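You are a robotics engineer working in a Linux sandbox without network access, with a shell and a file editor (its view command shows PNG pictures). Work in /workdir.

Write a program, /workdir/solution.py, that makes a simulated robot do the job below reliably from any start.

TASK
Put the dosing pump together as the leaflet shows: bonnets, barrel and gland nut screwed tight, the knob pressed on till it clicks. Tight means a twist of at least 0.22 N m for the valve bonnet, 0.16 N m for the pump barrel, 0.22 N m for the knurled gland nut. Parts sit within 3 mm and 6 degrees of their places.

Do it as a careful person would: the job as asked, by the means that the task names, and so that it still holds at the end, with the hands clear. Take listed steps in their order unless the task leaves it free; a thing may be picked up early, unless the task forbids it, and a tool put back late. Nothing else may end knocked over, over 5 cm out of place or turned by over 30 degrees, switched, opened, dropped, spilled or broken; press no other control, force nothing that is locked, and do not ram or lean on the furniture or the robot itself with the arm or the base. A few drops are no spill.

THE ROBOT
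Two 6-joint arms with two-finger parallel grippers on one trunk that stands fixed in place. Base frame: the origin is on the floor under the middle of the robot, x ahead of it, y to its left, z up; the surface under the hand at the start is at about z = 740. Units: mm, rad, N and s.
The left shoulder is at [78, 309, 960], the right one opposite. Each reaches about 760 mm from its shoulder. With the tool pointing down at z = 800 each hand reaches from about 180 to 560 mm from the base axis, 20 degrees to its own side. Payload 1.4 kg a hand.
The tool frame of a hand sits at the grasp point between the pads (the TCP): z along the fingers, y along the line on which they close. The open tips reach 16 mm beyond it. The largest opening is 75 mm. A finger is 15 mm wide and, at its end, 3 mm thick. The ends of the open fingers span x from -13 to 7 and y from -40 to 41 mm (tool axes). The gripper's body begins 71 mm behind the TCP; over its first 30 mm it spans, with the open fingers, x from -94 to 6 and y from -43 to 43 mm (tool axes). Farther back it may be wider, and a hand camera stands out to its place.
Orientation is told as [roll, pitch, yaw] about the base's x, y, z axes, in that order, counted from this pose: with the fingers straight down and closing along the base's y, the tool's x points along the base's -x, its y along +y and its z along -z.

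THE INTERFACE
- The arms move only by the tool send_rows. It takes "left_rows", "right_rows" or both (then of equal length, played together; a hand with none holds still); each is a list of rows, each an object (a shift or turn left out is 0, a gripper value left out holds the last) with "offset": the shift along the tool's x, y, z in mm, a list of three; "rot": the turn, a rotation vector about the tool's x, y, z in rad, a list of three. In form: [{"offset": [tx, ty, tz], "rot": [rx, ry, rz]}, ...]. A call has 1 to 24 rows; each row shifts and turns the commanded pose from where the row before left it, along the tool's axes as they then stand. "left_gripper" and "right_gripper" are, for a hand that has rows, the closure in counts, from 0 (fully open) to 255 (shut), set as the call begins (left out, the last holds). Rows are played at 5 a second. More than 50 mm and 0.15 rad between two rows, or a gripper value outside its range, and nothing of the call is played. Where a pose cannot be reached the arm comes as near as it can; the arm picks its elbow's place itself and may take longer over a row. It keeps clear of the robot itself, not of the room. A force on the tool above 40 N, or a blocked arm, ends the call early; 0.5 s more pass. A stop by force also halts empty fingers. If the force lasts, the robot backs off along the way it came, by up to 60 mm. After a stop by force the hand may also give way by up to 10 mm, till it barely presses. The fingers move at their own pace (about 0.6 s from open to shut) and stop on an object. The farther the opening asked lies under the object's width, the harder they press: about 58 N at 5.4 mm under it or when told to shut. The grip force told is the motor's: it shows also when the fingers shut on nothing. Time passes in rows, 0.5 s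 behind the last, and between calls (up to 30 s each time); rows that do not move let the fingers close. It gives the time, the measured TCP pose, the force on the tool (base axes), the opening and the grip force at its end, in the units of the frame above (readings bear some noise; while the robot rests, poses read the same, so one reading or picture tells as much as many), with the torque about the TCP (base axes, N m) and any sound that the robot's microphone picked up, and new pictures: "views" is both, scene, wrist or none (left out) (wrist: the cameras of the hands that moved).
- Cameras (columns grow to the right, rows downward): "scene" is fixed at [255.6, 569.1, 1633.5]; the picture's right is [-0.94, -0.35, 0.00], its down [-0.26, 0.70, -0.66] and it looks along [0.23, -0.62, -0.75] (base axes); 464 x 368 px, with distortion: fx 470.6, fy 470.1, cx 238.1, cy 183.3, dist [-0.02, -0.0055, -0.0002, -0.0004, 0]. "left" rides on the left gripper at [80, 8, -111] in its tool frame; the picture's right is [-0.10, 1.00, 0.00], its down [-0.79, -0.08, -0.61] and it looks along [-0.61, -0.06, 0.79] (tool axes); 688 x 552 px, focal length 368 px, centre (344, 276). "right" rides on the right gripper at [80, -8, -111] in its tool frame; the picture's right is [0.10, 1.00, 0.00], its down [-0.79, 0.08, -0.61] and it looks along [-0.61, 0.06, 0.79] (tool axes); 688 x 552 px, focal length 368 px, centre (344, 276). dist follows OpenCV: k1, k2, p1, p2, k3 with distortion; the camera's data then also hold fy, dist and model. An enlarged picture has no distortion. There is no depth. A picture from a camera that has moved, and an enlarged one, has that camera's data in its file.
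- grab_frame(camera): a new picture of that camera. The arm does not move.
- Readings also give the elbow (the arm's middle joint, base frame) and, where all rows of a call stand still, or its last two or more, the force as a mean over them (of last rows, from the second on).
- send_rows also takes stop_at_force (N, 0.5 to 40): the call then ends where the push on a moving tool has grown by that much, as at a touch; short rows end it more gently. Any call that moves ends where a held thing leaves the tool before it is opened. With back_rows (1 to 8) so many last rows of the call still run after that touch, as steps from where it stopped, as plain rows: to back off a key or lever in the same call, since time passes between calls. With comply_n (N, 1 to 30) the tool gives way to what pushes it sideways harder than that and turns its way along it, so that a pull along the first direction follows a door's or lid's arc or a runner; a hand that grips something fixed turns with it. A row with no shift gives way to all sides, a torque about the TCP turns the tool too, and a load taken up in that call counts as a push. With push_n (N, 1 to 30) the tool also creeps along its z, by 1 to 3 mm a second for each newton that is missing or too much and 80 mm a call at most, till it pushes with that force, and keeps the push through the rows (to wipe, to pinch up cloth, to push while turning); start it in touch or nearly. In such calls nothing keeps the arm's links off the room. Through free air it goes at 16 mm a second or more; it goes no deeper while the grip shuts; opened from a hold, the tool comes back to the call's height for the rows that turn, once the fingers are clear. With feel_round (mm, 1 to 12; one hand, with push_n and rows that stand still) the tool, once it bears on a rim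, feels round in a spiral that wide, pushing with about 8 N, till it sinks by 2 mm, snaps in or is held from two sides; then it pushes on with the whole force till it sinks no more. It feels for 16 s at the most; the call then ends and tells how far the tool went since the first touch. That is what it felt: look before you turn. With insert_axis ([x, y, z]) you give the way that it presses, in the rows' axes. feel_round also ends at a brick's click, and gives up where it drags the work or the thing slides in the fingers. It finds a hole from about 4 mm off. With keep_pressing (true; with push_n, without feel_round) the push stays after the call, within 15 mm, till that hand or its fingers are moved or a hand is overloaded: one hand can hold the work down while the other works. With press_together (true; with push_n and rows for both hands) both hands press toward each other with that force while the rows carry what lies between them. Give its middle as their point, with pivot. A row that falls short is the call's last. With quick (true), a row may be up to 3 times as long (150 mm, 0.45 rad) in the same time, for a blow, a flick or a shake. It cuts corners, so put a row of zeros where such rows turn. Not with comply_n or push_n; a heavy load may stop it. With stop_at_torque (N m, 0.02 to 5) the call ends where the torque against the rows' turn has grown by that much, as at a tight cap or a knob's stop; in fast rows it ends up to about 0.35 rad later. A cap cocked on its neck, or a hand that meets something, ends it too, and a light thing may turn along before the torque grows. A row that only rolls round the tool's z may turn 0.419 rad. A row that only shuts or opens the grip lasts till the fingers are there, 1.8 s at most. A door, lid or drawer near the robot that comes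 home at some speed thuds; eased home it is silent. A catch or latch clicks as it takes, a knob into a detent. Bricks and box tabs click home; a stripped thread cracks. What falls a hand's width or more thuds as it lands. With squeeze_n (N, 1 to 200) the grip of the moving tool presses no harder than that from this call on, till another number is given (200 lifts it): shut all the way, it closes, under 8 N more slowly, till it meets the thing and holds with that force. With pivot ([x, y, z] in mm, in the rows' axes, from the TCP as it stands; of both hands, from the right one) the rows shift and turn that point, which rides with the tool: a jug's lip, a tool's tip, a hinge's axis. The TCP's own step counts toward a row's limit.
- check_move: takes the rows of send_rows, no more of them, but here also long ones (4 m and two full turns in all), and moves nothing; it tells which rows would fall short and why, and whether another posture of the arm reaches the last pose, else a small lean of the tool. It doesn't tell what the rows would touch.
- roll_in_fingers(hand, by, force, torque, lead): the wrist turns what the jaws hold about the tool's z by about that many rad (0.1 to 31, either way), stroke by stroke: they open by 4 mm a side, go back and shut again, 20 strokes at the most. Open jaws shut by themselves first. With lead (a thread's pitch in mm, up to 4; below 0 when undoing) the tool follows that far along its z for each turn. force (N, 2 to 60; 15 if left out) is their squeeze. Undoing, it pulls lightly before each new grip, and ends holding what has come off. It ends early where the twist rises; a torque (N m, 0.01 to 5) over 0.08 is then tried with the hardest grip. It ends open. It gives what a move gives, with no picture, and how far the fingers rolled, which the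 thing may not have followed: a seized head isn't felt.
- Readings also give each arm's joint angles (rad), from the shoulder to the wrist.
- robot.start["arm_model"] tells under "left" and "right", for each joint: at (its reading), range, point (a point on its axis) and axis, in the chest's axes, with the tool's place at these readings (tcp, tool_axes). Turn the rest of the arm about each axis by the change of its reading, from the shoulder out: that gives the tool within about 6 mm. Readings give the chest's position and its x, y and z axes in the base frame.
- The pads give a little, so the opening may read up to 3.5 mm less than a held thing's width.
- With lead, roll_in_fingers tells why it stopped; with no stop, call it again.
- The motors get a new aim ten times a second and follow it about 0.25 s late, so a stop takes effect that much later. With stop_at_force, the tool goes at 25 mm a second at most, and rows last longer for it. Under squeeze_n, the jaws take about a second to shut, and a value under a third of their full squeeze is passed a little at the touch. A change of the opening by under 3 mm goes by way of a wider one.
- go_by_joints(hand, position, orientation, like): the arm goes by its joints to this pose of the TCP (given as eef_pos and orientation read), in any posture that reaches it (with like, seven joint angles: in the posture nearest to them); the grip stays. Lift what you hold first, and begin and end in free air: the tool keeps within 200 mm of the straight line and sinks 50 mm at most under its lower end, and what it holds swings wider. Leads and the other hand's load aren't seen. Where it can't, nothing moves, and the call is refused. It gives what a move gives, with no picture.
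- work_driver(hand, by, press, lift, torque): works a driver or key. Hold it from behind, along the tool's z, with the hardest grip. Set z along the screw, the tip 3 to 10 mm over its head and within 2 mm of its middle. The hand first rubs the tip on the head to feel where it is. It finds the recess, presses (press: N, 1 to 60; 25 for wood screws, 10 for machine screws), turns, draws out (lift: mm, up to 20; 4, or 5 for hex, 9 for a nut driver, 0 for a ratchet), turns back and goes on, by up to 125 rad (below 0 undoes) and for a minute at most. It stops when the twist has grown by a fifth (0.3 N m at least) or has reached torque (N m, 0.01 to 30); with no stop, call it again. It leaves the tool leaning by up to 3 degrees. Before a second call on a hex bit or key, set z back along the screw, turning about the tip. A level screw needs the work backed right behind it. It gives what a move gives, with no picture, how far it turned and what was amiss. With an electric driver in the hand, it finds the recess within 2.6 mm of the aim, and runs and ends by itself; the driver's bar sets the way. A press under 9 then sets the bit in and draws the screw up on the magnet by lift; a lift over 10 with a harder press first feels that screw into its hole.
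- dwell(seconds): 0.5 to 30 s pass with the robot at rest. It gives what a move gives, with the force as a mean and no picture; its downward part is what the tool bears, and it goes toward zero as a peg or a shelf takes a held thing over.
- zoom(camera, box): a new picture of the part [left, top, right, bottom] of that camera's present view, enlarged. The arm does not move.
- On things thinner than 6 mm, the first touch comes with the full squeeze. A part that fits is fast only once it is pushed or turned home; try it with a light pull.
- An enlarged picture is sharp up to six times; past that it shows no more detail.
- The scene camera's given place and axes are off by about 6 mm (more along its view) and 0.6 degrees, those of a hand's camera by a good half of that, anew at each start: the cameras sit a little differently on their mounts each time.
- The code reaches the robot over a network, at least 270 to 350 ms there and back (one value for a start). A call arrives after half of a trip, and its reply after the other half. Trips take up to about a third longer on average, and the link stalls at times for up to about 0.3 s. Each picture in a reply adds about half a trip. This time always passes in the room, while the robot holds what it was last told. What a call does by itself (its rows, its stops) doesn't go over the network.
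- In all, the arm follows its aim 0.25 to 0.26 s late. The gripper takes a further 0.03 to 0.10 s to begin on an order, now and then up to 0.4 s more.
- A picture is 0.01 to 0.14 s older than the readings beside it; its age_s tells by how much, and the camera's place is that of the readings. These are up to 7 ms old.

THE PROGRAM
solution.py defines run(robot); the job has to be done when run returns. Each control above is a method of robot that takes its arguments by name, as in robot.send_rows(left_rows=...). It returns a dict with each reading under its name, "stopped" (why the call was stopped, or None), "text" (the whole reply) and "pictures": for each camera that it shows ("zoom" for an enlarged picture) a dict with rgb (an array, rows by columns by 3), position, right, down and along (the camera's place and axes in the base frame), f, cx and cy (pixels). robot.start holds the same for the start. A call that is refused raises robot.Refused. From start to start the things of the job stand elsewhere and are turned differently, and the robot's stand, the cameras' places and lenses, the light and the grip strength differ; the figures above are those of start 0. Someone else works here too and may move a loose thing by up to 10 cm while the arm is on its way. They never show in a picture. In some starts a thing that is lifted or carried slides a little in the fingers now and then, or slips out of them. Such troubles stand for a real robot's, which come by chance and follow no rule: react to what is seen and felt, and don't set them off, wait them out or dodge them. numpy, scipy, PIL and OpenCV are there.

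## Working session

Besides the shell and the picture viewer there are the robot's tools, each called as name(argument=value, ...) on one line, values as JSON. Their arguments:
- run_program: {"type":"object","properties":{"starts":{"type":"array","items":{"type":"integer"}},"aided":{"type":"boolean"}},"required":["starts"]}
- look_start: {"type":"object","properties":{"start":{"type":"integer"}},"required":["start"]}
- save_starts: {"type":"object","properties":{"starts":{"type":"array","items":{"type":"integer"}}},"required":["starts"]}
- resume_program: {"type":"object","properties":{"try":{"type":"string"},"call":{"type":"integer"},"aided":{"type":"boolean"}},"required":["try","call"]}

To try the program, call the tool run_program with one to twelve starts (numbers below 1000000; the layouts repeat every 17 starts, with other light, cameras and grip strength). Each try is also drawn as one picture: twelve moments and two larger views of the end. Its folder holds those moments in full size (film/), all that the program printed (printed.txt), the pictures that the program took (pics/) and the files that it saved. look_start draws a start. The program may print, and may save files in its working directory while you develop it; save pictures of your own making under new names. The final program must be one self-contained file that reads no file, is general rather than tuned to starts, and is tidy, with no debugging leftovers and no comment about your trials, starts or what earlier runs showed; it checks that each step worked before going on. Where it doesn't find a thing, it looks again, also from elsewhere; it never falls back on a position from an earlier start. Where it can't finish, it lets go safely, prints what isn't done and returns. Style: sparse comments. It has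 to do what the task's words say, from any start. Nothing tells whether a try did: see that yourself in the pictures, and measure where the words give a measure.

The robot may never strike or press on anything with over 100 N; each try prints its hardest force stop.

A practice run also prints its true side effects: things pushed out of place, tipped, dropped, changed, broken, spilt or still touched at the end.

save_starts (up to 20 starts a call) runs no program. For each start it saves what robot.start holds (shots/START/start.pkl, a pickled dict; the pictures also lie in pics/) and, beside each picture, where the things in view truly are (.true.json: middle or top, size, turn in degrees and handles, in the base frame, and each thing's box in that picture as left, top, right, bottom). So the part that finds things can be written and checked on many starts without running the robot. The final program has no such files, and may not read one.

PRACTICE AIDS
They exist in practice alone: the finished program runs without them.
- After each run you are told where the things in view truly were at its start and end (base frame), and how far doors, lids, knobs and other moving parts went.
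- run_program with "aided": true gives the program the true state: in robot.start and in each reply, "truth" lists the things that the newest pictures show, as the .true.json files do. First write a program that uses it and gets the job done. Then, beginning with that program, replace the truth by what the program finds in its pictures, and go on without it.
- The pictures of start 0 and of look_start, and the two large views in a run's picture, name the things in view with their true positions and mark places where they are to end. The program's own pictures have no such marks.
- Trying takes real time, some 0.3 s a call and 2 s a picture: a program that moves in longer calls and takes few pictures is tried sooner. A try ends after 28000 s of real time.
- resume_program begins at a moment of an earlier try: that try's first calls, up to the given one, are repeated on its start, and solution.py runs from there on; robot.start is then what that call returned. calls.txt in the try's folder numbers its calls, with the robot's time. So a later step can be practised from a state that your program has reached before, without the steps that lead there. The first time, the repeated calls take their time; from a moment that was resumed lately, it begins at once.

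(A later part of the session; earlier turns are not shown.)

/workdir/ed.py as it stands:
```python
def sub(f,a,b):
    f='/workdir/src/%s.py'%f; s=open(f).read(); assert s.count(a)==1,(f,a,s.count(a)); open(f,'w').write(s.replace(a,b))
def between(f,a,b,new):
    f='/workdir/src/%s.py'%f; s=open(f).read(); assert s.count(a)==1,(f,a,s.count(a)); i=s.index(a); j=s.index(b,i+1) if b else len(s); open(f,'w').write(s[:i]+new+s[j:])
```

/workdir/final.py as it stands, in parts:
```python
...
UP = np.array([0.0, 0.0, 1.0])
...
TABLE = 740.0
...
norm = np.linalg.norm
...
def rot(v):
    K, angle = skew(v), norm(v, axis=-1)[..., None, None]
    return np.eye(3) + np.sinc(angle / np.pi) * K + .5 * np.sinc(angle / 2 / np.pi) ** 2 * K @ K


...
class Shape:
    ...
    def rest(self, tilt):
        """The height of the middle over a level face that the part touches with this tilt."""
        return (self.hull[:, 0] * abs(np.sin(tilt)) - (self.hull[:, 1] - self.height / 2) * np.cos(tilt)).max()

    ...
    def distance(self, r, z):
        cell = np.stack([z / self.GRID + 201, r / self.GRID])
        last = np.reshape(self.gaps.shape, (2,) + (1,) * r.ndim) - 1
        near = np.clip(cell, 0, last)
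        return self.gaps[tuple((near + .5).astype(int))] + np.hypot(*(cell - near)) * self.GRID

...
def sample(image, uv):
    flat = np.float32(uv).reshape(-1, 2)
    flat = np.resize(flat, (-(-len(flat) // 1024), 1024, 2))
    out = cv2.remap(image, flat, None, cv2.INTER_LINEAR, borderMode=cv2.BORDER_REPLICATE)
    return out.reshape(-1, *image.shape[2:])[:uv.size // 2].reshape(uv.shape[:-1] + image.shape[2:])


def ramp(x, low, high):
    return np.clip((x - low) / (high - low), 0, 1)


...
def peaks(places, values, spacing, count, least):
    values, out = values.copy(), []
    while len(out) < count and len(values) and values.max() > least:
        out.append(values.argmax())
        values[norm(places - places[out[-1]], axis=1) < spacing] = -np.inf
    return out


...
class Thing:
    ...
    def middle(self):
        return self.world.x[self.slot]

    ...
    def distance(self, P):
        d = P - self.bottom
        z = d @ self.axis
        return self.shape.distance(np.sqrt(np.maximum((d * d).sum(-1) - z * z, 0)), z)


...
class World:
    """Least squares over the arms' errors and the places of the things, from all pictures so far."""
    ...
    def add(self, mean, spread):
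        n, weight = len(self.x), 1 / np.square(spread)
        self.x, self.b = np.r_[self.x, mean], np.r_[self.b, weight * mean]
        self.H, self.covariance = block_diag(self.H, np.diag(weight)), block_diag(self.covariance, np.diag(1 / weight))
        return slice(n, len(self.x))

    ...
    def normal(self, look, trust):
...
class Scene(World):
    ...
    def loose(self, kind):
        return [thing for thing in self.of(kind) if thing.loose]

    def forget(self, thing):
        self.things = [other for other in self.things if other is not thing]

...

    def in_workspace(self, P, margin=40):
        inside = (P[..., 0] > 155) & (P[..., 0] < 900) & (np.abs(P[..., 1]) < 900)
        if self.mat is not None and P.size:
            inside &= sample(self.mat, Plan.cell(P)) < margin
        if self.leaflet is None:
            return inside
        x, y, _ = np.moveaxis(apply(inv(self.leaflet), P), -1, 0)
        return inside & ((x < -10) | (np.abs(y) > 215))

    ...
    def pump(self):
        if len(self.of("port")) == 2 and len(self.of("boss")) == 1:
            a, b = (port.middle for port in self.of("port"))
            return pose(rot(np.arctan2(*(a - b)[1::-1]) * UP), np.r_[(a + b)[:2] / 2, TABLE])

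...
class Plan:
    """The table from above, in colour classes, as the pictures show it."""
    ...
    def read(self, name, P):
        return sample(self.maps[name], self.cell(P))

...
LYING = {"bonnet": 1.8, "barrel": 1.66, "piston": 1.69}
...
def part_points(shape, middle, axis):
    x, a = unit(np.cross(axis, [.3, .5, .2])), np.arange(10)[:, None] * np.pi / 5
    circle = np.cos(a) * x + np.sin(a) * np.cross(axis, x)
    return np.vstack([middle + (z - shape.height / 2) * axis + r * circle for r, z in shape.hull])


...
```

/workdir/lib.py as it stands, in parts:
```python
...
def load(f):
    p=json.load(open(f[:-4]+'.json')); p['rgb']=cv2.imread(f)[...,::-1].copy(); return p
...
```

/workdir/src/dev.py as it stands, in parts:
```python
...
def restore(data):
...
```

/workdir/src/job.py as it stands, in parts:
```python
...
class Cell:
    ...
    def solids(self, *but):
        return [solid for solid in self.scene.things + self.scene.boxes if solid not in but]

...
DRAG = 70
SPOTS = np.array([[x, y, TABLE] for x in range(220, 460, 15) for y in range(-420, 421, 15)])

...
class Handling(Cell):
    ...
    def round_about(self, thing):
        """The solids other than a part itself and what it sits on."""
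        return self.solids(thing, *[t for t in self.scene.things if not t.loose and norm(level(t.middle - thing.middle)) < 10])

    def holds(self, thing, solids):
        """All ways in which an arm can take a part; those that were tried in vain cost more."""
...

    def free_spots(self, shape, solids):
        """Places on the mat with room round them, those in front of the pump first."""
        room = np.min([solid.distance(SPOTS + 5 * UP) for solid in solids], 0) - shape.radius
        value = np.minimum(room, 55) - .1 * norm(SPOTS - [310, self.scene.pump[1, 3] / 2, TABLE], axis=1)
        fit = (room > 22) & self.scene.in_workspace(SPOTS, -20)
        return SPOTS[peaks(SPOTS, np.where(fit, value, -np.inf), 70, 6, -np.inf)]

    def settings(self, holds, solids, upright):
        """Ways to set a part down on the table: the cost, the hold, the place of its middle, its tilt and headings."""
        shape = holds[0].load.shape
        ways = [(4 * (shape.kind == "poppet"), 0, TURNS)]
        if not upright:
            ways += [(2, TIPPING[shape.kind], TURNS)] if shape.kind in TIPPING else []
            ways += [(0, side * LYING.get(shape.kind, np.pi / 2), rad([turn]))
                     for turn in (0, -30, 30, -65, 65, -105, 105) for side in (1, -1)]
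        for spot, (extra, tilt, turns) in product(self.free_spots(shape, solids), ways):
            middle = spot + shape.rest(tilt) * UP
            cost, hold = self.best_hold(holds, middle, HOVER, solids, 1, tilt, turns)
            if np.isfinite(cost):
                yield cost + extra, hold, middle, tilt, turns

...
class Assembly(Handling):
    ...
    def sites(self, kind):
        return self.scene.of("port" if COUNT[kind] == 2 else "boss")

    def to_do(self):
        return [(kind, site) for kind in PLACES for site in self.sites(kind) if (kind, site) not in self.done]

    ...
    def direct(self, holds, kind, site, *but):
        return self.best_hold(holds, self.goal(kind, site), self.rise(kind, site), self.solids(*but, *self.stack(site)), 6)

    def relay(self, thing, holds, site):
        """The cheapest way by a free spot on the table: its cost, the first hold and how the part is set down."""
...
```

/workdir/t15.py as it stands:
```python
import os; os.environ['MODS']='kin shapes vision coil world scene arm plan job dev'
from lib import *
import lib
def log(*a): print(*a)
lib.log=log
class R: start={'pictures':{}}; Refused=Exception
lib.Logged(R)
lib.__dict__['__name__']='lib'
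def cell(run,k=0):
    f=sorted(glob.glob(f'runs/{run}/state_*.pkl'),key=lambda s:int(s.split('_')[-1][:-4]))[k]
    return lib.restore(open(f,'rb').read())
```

```bash
cd /workdir && ls runs/035_start104 runs/035_start104/film && ls runs/035_start104/pics | wc -l && ls runs/035_start104/pics | tr '\n' ' ' | cut -c1-6000; sed -n 195,330p runs/035_start104/calls.txt | awk '{printf "%s:%s:%s ", $1,$2,substr($4,1,4)}'
```

```text
runs/035_start104:
calls.txt
film
film.png
pics
printed.txt
solution.py

runs/035_start104/film:
00_0s.png
01_45s.png
02_151s.png
03_229s.png
04_365s.png
05_523s.png
06_828s.png
07_1151s.png
08_1431s.png
09_1673s.png
10_2068s.png
11_2318s.png
442
000_left.json 000_left.png 000_right.json 000_right.png 000_scene.json 000_scene.png 005_right.json 005_right.png 007_zoom.json 007_zoom.png 008_right.json 008_right.png 009_right.json 009_right.png 011_right.json 011_right.png 012_right.json 012_right.png 014_right.json 014_right.png 017_left.json 017_left.png 018_zoom.json 018_zoom.png 019_left.json 019_left.png 021_left.json 021_left.png 022_left.json 022_left.png 024_left.json 024_left.png 025_left.json 025_left.png 027_left.json 027_left.png 029_zoom.json 029_zoom.png 030_left.json 030_left.png 032_zoom.json 032_zoom.png 039_right.json 039_right.png 047_right.json 047_right.png 053_right.json 053_right.png 060_left.json 060_left.png 067_left.json 067_left.png 076_left.json 076_left.png 080_left.json 080_left.png 087_left.json 087_left.png 096_left.json 096_left.png 100_left.json 100_left.png 107_left.json 107_left.png 112_left.json 112_left.png 119_right.json 119_right.png 126_right.json 126_right.png 127_zoom.json 127_zoom.png 133_right.json 133_right.png 139_left.json 139_left.png 145_left.json 145_left.png 147_zoom.json 147_zoom.png 152_left.json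 152_left.png 158_right.json 158_right.png 166_right.json 166_right.png 171_right.json 171_right.png 175_right.json 175_right.png 185_right.json 185_right.png 187_zoom.json 187_zoom.png 188_zoom.json 188_zoom.png 189_right.json 189_right.png 190_zoom.json 190_zoom.png 194_left.json 194_left.png 196_zoom.json 196_zoom.png 197_left.json 197_left.png 198_zoom.json 198_zoom.png 199_left.json 199_left.png 200_zoom.json 200_zoom.png 203_left.json 203_left.png 204_zoom.json 204_zoom.png 208_left.json 208_left.png 209_left.json 209_left.png 210_zoom.json 210_zoom.png 211_zoom.json 211_zoom.png 212_zoom.json 212_zoom.png 214_zoom.json 214_zoom.png 215_zoom.json 215_zoom.png 216_left.json 216_left.png 217_zoom.json 217_zoom.png 222_right.json 222_right.png 229_right.json 229_right.png 234_right.json 234_right.png 241_left.json 241_left.png 249_left.json 249_left.png 250_zoom.json 250_zoom.png 251_zoom.json 251_zoom.png 253_left.json 253_left.png 254_left.json 254_left.png 255_zoom.json 255_zoom.png 256_left.json 256_left.png 257_zoom.json 257_zoom.png 258_left.json 258_left.png 260_zoom.json 260_zoom.png 261_left.json 261_left.png 262_zoom.json 262_zoom.png 263_left.json 263_left.png 264_zoom.json 264_zoom.png 265_left.json 265_left.png 266_zoom.json 266_zoom.png 267_left.json 267_left.png 268_zoom.json 268_zoom.png 269_left.json 269_left.png 271_zoom.json 271_zoom.png 274_left.json 274_left.png 281_left.json 281_left.png 293_left.json 293_left.png 299_right.json 299_right.png 359_right.json 359_right.png 366_left.json 366_left.png 376_left.json 376_left.png 377_left.json 377_left.png 378_left.json 378_left.png 379_zoom.json 379_zoom.png 381_zoom.json 381_zoom.png 382_left.json 382_left.png 383_zoom.json 383_zoom.png 386_left.json 386_left.png 387_zoom.json 387_zoom.png 394_left.json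 394_left.png 395_left.json 395_left.png 396_left.json 396_left.png 398_left.json 398_left.png 399_zoom.json 399_zoom.png 400_left.json 400_left.png 401_zoom.json 401_zoom.png 402_left.json 402_left.png 403_zoom.json 403_zoom.png 404_zoom.json 404_zoom.png 405_zoom.json 405_zoom.png 406_zoom.json 406_zoom.png 407_left.json 407_left.png 408_zoom.json 408_zoom.png 409_left.json 409_left.png 411_zoom.json 411_zoom.png 414_left.json 414_left.png 415_zoom.json 415_zoom.png 425_left.json 425_left.png 426_zoom.json 426_zoom.png 427_left.json 427_left.png 428_zoom.json 428_zoom.png 431_left.json 431_left.png 433_zoom.json 433_zoom.png 436_left.json 436_left.png 437_zoom.json 437_zoom.png 438_zoom.json 438_zoom.png 439_left.json 439_left.png 440_zoom.json 440_zoom.png 441_left.json 441_left.png 442_zoom.json 442_zoom.png 445_left.json 445_left.png 450_right.json 450_right.png 453_left.json 453_left.png 454_zoom.json 454_zoom.png 455_zoom.json 455_zoom.png 456_zoom.json 456_zoom.png 457_left.json 457_left.png 458_zoom.json 458_zoom.png 459_left.json 459_left.png 460_zoom.json 460_zoom.png 463_left.json 463_left.png 465_left.json 465_left.png 466_zoom.json 466_zoom.png 467_left.json 467_left.png 468_zoom.json 468_zoom.png 471_right.json 471_right.png 472_zoom.json 472_zoom.png 476_left.json 476_left.png 477_zoom.json 477_zoom.png 481_right.json 481_right.png 483_right.json 483_right.png 487_left.json 487_left.png 488_zoom.json 488_zoom.png 489_zoom.json 489_zoom.png 490_zoom.json 490_zoom.png 491_left.json 491_left.png 492_zoom.json 492_zoom.png 493_left.json 493_left.png 494_zoom.json 494_zoom.png 497_left.json 497_left.png 499_left.json 499_left.png 500_zoom.json 500_zoom.png 501_left.json 501_left.png 502_zoom.json 502_zoom.png 503_left.json 503_left.png 504_zoom.json 504_zoom.png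 505_left.json 505_left.png 506_zoom.json 506_zoom.png 508_left.json 508_left.png 509_zoom.json 509_zoom.png 510_zoom.json 510_zoom.png 511_left.json 511_left.png 512_zoom.json 512_zoom.png 515_left.json 515_left.png 516_zoom.json 516_zoom.png 520_left.json 520_left.png 521_left.json 521_left.png 522_left.json 522_left.png 523_left.json 523_left.png 524_zoom.json 524_zoom.png 525_left.json 525_left.png 526_zoom.json 526_zoom.png 527_left.json 527_left.png 528_zoom.json 528_zoom.png 530_left.json 530_left.png 531_zoom.json 531_zoom.png 532_zoom.json 532_zoom.png 533_zoom.json 533_zoom.png 534_zoom.json 534_zoom.png 536_zoom.json 536_zoom.png 537_left.json 537_left.png 538_zoom.json 538_zoom.png 539_left.json 539_left.png 540_zoom.json 540_zoom.png 543_left.json 543_left.png 556_left.json 556_left.png 557_left.json 557_left.png 558_left.json 558_left.png 560_zoom.json 560_zoom.png 561_left.json 561_left.png 562_zoom.json 562_zoom.png 563_left.json 563_left.png 564_zoom.json 564_zoom.png 565_left.json 565_left.png 566_zoom.json 566_zoom.png 567_left.json 567_left.png 568_zoom.json 568_zoom.png 569_zoom.json 569_zoom.png 570_zoom.json 570_zoom.png 571_left.json 571_left.png 572_zoom.json 572_zoom.png 573_left.json 573_left.png 574_zoom.json 574_zoom.png 57
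195:775.4:send 196:781.0:send 197:783.3:send 198:788.9:send 199:790.0:go_b 200:794.2:send 201:799.8:send 202:801.9:send 203:804.1:send 204:806.8:send 205:809.6:send 206:811.2:send 207:812.5:go_b 208:816.2:send 209:817.5:zoom 210:827.7:zoom 211:834.2:send 212:845.5:send 213:854.1:zoom 214:859.2:send 215:871.0:zoom 216:878.4:send 217:879.7:zoom 218:885.4:send 219:894.9:zoom 220:901.9:send 221:903.4:zoom 222:909.4:send 223:912.7:zoom 224:920.0:send 225:921.3:zoom 226:927.8:send 227:929.3:zoom 228:941.6:send 229:942.7:go_b 230:946.7:send 231:952.2:send 232:955.2:send 233:957.3:send 234:959.6:send 235:964.5:send 236:965.5:go_b 237:969.7:send 238:974.3:send 239:979.2:send 240:981.5:send 241:986.3:send 242:990.9:send 243:992.9:send 244:997.0:send 245:1001.3:send 246:1002.5:send 247:1004.2:send 248:1008.0:send 249:1015.7:send 250:1021.4:send 251:1023.2:send 252:1028.8:send 253:1029.9:go_b 254:1033.9:send 255:1038.1:send 256:1043.8:send 257:1046.6:send 258:1049.0:send 259:1056.0:send 260:1059.4:send 261:1060.7:send 262:1062.3:send 263:1064.0:send 264:1069.7:send 265:1072.3:send 266:1079.4:send 267:1082.8:send 268:1084.0:send 269:1085.6:send 270:1087.3:send 271:1092.9:send 272:1095.4:send 273:1101.6:send 274:1105.3:send 275:1106.5:send 276:1108.1:send 277:1109.8:send 278:1115.3:send 279:1117.8:send 280:1125.2:send 281:1128.7:send 282:1130.0:send 283:1131.6:send 284:1133.2:send 285:1138.9:send 286:1141.5:send 287:1148.6:send 288:1151.0:send 289:1152.5:send 290:1153.9:send 291:1155.1:send 292:1156.3:send 293:1158.0:send 294:1159.6:send 295:1165.3:send 296:1168.0:send 297:1169.4:send 298:1170.8:send 299:1172.3:send 300:1173.8:send 301:1175.3:send 302:1176.8:send 303:1178.2:send 304:1179.7:send 305:1181.1:send 306:1182.5:send 307:1184.0:send 308:1185.2:send 309:1186.9:send 310:1190.4:send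 311:1194.8:send 312:1202.8:go_b 313:1204.0:send 314:1209.6:send 315:1214.9:send 316:1215.9:go_b 317:1219.7:send 318:1226.9:send 319:1230.1:send 320:1232.2:send 321:1236.0:send 322:1237.2:send 323:1238.9:send 324:1240.5:send 325:1242.4:send 326:1243.7:go_b 327:1246.9:send 328:1262.3:send 329:1278.0:send 330:1288.0:zoom 
```

View /workdir/runs/035_start104/film.png

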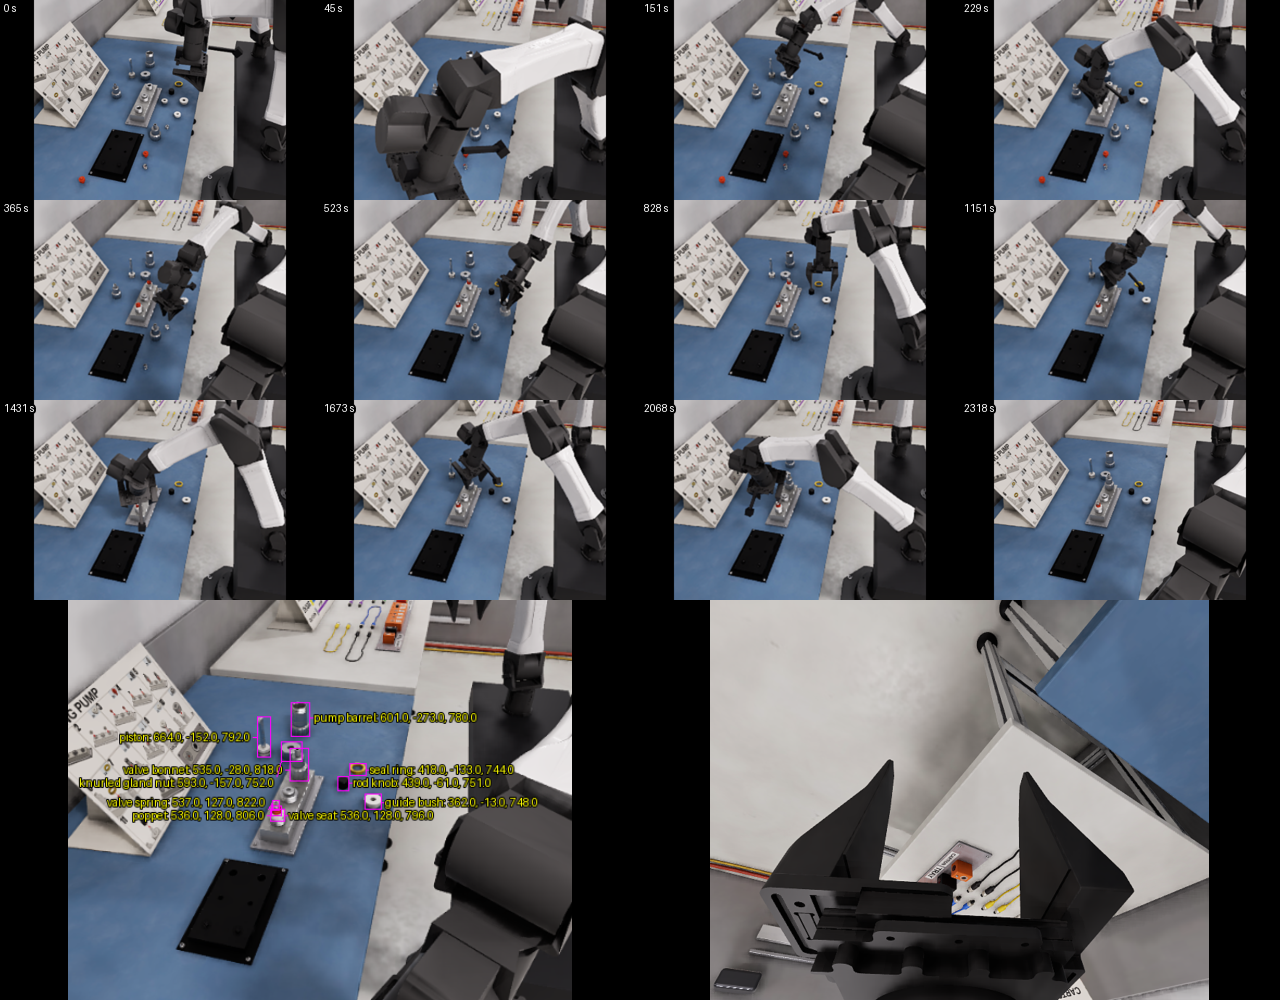

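```bash
cd /workdir && cat > m2.py <<'E'
import sys,glob,cv2,numpy as np,json
run,lo,hi,cols,w=sys.argv[1],int(sys.argv[2]),int(sys.argv[3]),int(sys.argv[4]),int(sys.argv[5])
kind=sys.argv[6] if len(sys.argv)>6 else ''
fs=[f for f in sorted(glob.glob(f'runs/{run}/pics/*{kind}.png')) if lo<=int(f.split('/')[-1][:3])<=hi]
h=int(w*.8); T=[]
for f in fs:
    im=cv2.resize(cv2.imread(f),(w,h),interpolation=cv2.INTER_AREA); cv2.putText(im,f.split('/')[-1][:-4],(3,14),0,.5,(0,255,255),1); T.append(im)
T+=[T[0]*0]*(-len(T)%cols)
cv2.imwrite('v/a.png',np.vstack([np.hstack(T[i:i+cols]) for i in range(0,len(T),cols)]))
E
python m2.py 035_start104 158 222 6 260; cat runs/035_start104/pics/175_right.json | head -40; sed -n 120,195p runs/035_start104/calls.txt | awk '{printf "%s:%s:%s ", $1,$2,substr($4,1,4)}'
```

```text
{"position": [290.2, -16.1, 901.1], "right": [-0.8622, 0.5065, 0.0069], "down": [0.1859, 0.3038, 0.9344], "along": [0.4712, 0.807, -0.3561], "f": 368.3, "cx": 344.0, "cy": 276.0, "age_s": 0.041}120:473.0:send 121:492.1:send 122:494.1:send 123:499.7:send 124:500.8:go_b 125:505.1:send 126:510.2:send 127:513.1:send 128:515.2:send 129:517.6:send 130:523.0:send 131:524.0:go_b 132:528.9:send 133:534.4:send 134:537.5:send 135:538.7:send 136:540.4:send 137:544.3:send 138:554.2:send 139:555.3:go_b 140:559.5:send 141:564.5:send 142:567.5:send 143:569.3:send 144:572.4:send 145:574.4:send 146:576.6:send 147:579.9:send 148:581.6:send 149:582.8:go_b 150:586.0:send 151:596.4:zoom 152:598.6:zoom 153:603.7:send 154:605.1:zoom 155:608.1:send 156:613.7:send 157:615.6:send 158:621.2:send 159:622.6:zoom 160:628.0:send 161:629.3:zoom 162:635.4:send 163:637.0:zoom 164:645.5:send 165:646.5:go_b 166:651.0:send 167:654.4:zoom 168:658.9:send 169:660.3:go_b 170:663.9:send 171:678.8:send 172:681.8:zoom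 173:683.4:zoom 174:694.6:zoom 175:697.0:zoom 176:698.7:zoom 177:704.2:send 178:705.3:zoom 179:718.6:send 180:720.0:send 181:725.8:send 182:726.9:go_b 183:731.3:send 184:737.7:send 185:739.7:send 186:742.0:send 187:744.9:send 188:746.0:go_b 189:750.3:send 190:754.6:send 191:757.7:send 192:758.9:send 193:760.5:send 194:763.7:send 195:775.4:send 
```

View /workdir/v/a.png

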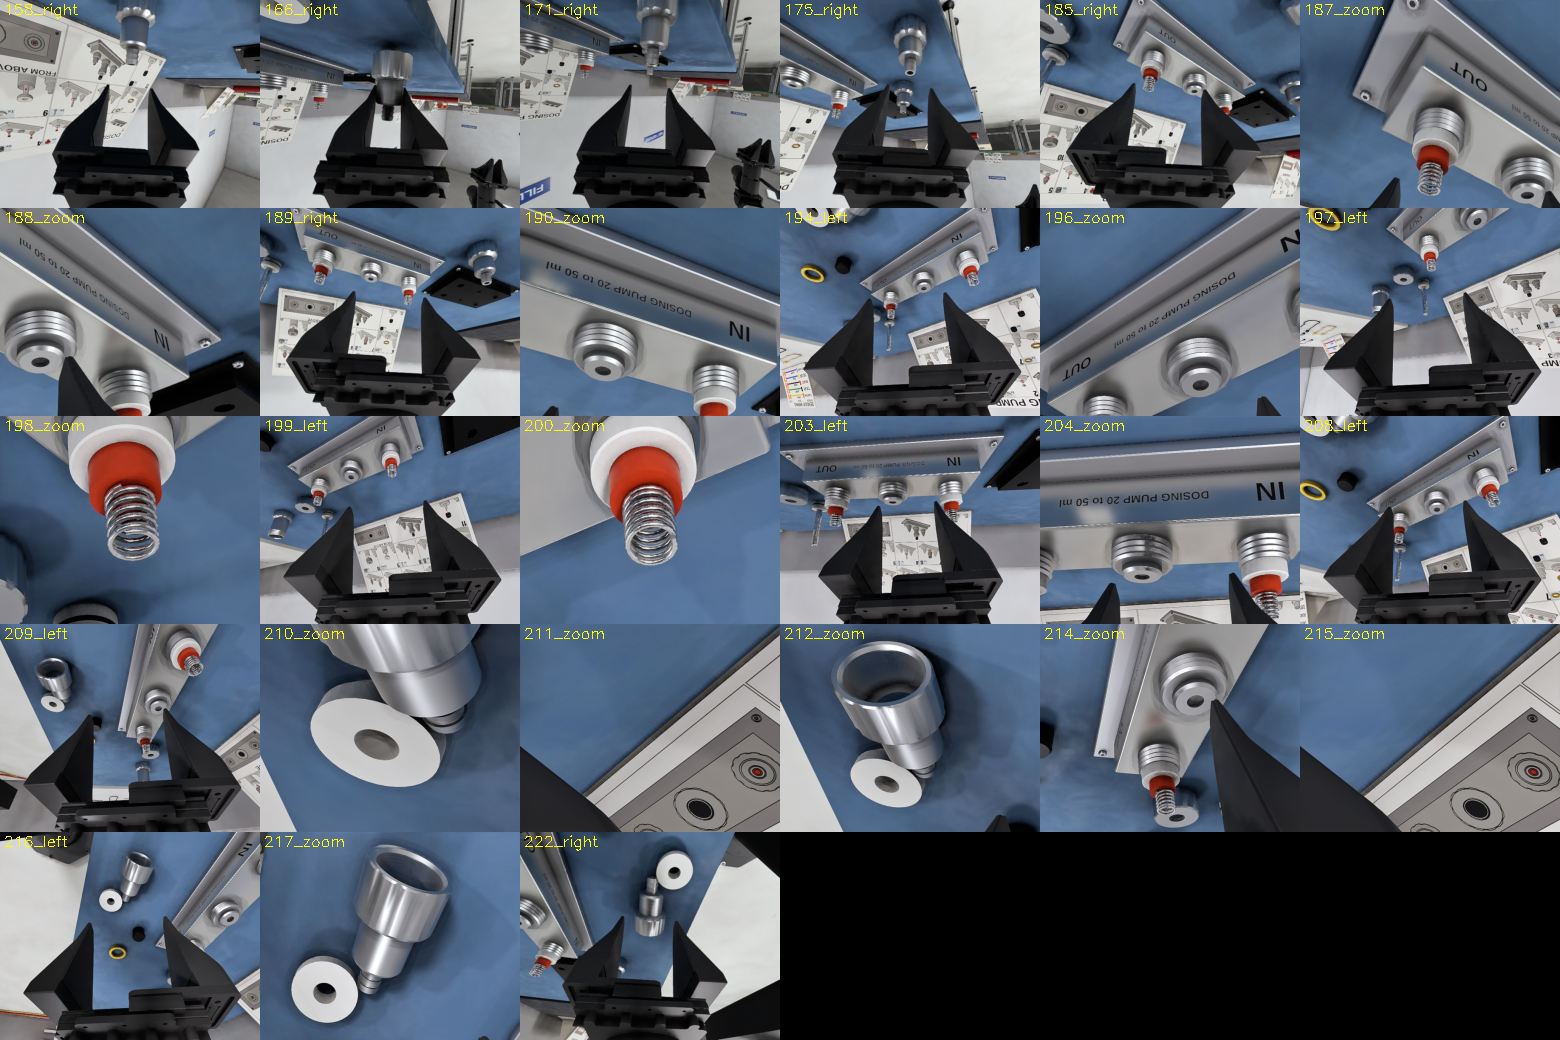

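```bash
cd /workdir && python m2.py 035_start104 222 299 6 260; for n in 222_right 229_right 234_right 241_left 249_left 274_left 281_left; do python -c "
import json;d=json.load(open('runs/035_start104/pics/$n.json'));print('$n',d['position'],d['along'])"; done
```

```text
222_right [385.4, -73.0, 900.8] [-0.0202, 0.7647, -0.644]
229_right [290.9, 0.9, 869.5] [0.4471, 0.666, -0.597]
234_right [293.0, -2.0, 893.7] [0.4397, 0.6731, -0.5946]
241_left [387.7, 86.3, 938.0] [-0.2401, -0.0322, -0.9702]
249_left [391.9, 108.1, 978.3] [-0.0581, -0.5163, -0.8544]
274_left [319.0, 254.3, 891.6] [0.9021, -0.2609, -0.3437]
281_left [437.5, 62.1, 932.7] [0.6839, -0.6452, -0.3406]
```

View /workdir/v/a.png

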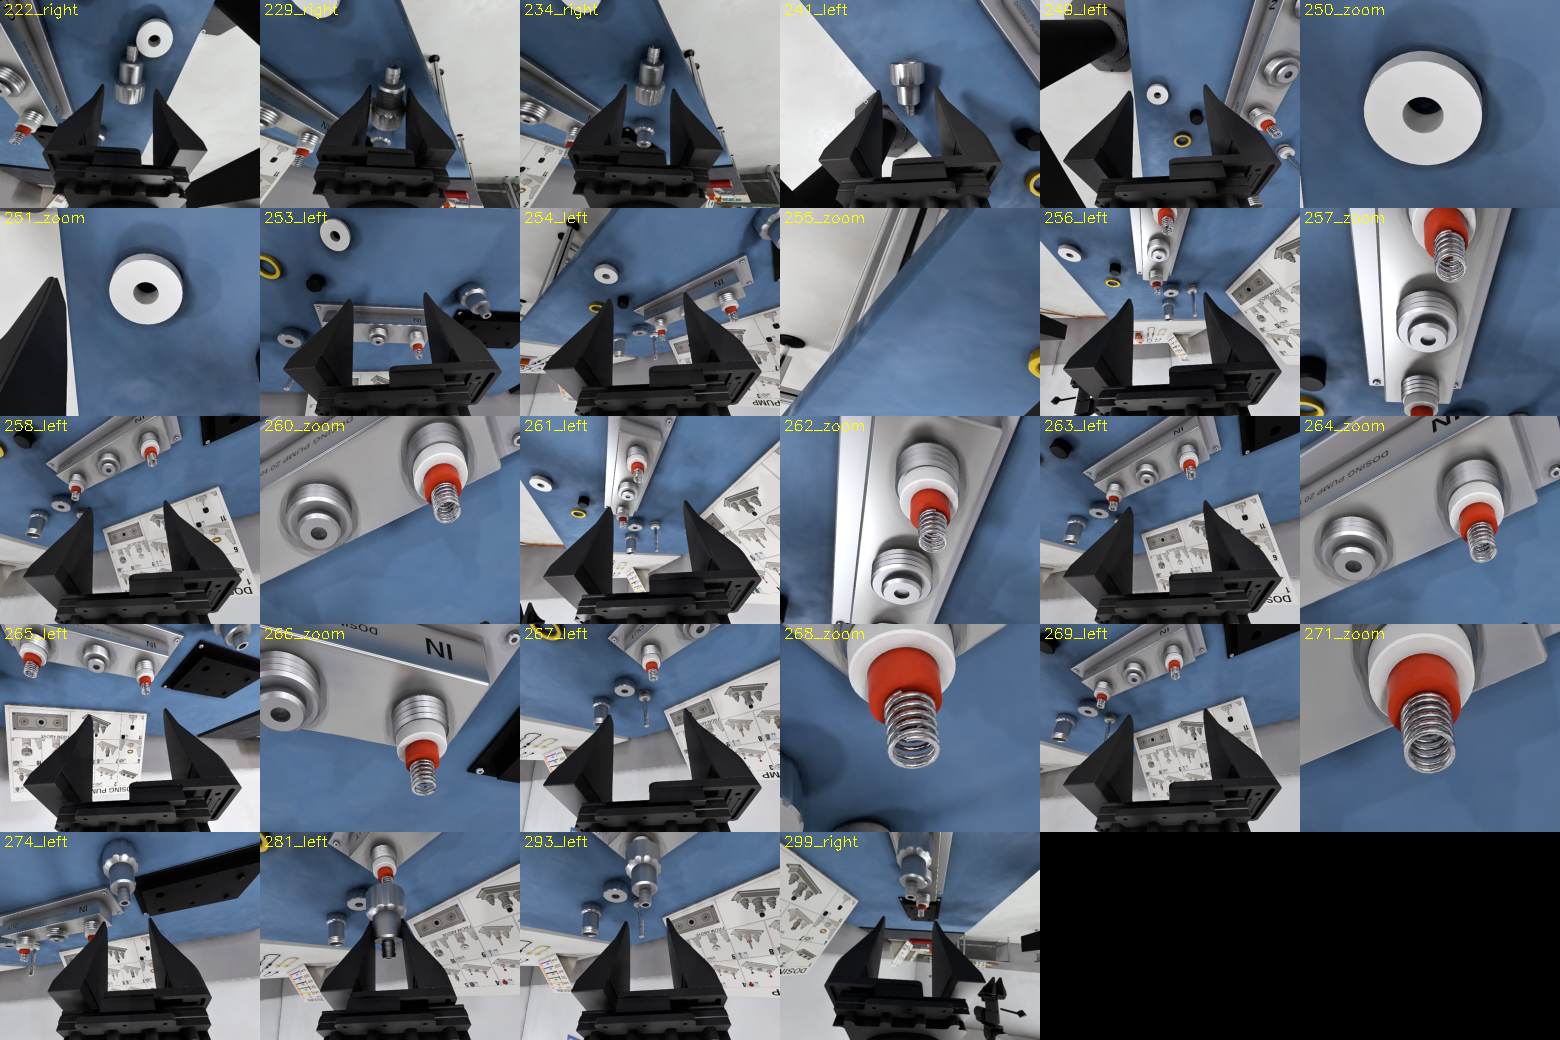

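```bash
cd /workdir && grep "fell from" runs/0*/log.txt | cut -c1-120; echo; for f in runs/0{21,27,28,30,31,32}_*/log.txt; do awk -v f=$f '/ take /{k=$3} /SLID/{printf "%s:%s ", $1,k} END{print " <- " f}' $f; done; cat lib.py | head -60; ls shots | tr '\n' ' '
```

```text
runs/019_start0/log.txt:126 TROUBLE the bonnet fell from the fingers
runs/028_start24/log.txt:360 TROUBLE the ring fell from the fingers
runs/028_start27/log.txt:360 TROUBLE the piston fell from the fingers
runs/028_start27/log.txt:494 TROUBLE the bush fell from the fingers
runs/030_start29/log.txt:302 TROUBLE the barrel fell from the fingers
runs/030_start29/log.txt:438 TROUBLE the nut fell from the fingers
runs/031_start37/log.txt:297 TROUBLE before the bonnet fell from the fingers
runs/032_start42/log.txt:198 TROUBLE the bonnet fell from the fingers

 <- runs/021_start18/log.txt
 <- runs/021_start20/log.txt
 <- runs/021_start25/log.txt
 <- runs/021_start30/log.txt
 <- runs/021_start77/log.txt
 <- runs/027_start0/log.txt
 <- runs/027_start14/log.txt
 <- runs/027_start15/log.txt
362:piston  <- runs/027_start20/log.txt
513:nut  <- runs/027_start6/log.txt
 <- runs/028_start19/log.txt
349:piston 375:piston  <- runs/028_start21/log.txt
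 <- runs/028_start22/log.txt
 <- runs/028_start24/log.txt
 <- runs/028_start27/log.txt
 <- runs/030_start28/log.txt
 <- runs/030_start29/log.txt
 <- runs/030_start33/log.txt
 <- runs/030_start94/log.txt
 <- runs/031_start35/log.txt
 <- runs/031_start37/log.txt
176:piston  <- runs/031_start39/log.txt
 <- runs/031_start50/log.txt
 <- runs/032_start42/log.txt
 <- runs/032_start47/log.txt
114:spring  <- runs/032_start52/log.txt
125:spring  <- runs/032_start54/log.txt
import sys,json,glob,pickle,time,os
def log(*a): pass
for _m in os.environ.get('MODS','kin shapes vision').split(): exec(compile(open(f'/workdir/src/{_m}.py').read(),f'src/{_m}.py','exec'))
np.set_printoptions(precision=2,suppress=True,linewidth=200)
def load(f):
    p=json.load(open(f[:-4]+'.json')); p['rgb']=cv2.imread(f)[...,::-1].copy(); return p
def campose(p):
    u,_,vt=np.linalg.svd(np.array([p['right'],p['down'],p['along']],float).T);return pose(u@vt,p['position'])
def rdg(r,h): return pose(Rotation.from_euler("xyz", r[h + "_orientation"]).as_matrix() @ DOWN, r[h + "_eef_pos"])
def sheet(ims,f,cols=4):
    ims=list(ims)+[ims[0]*0]*(-len(ims)%cols)
    cv2.imwrite(f,np.vstack([np.hstack(ims[i:i+cols]) for i in range(0,len(ims),cols)])[...,::-1])
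def dots(im,uv,col=(0,255,0),r=12):
    for p in uv: cv2.circle(im,tuple(np.round(np.clip(p,-1e4,1e4)*16).astype(int)),r,col,-1,cv2.LINE_AA,4)
RUNS=sorted(glob.glob('/workdir/runs/00[78]_start*'),key=lambda s:int(s.split('start')[1]))
def unjpg(p):
    if 'rgb' not in p: p['rgb']=cv2.imdecode(p['jpg'],1)[...,::-1].copy()
    return p
def getlog(run):
    L=pickle.load(open(glob.glob(f'/workdir/runs/{run}/log.pkl')[0],'rb'))
    return L
0 1 10 11 12 13 14 15 16 2 3 4 5 6 7 8 9 
```

save_starts(starts=[104])

```text
shots/104: start.pkl, pics/000_scene.true.json, pics/000_right.true.json, pics/000_left.true.json
```

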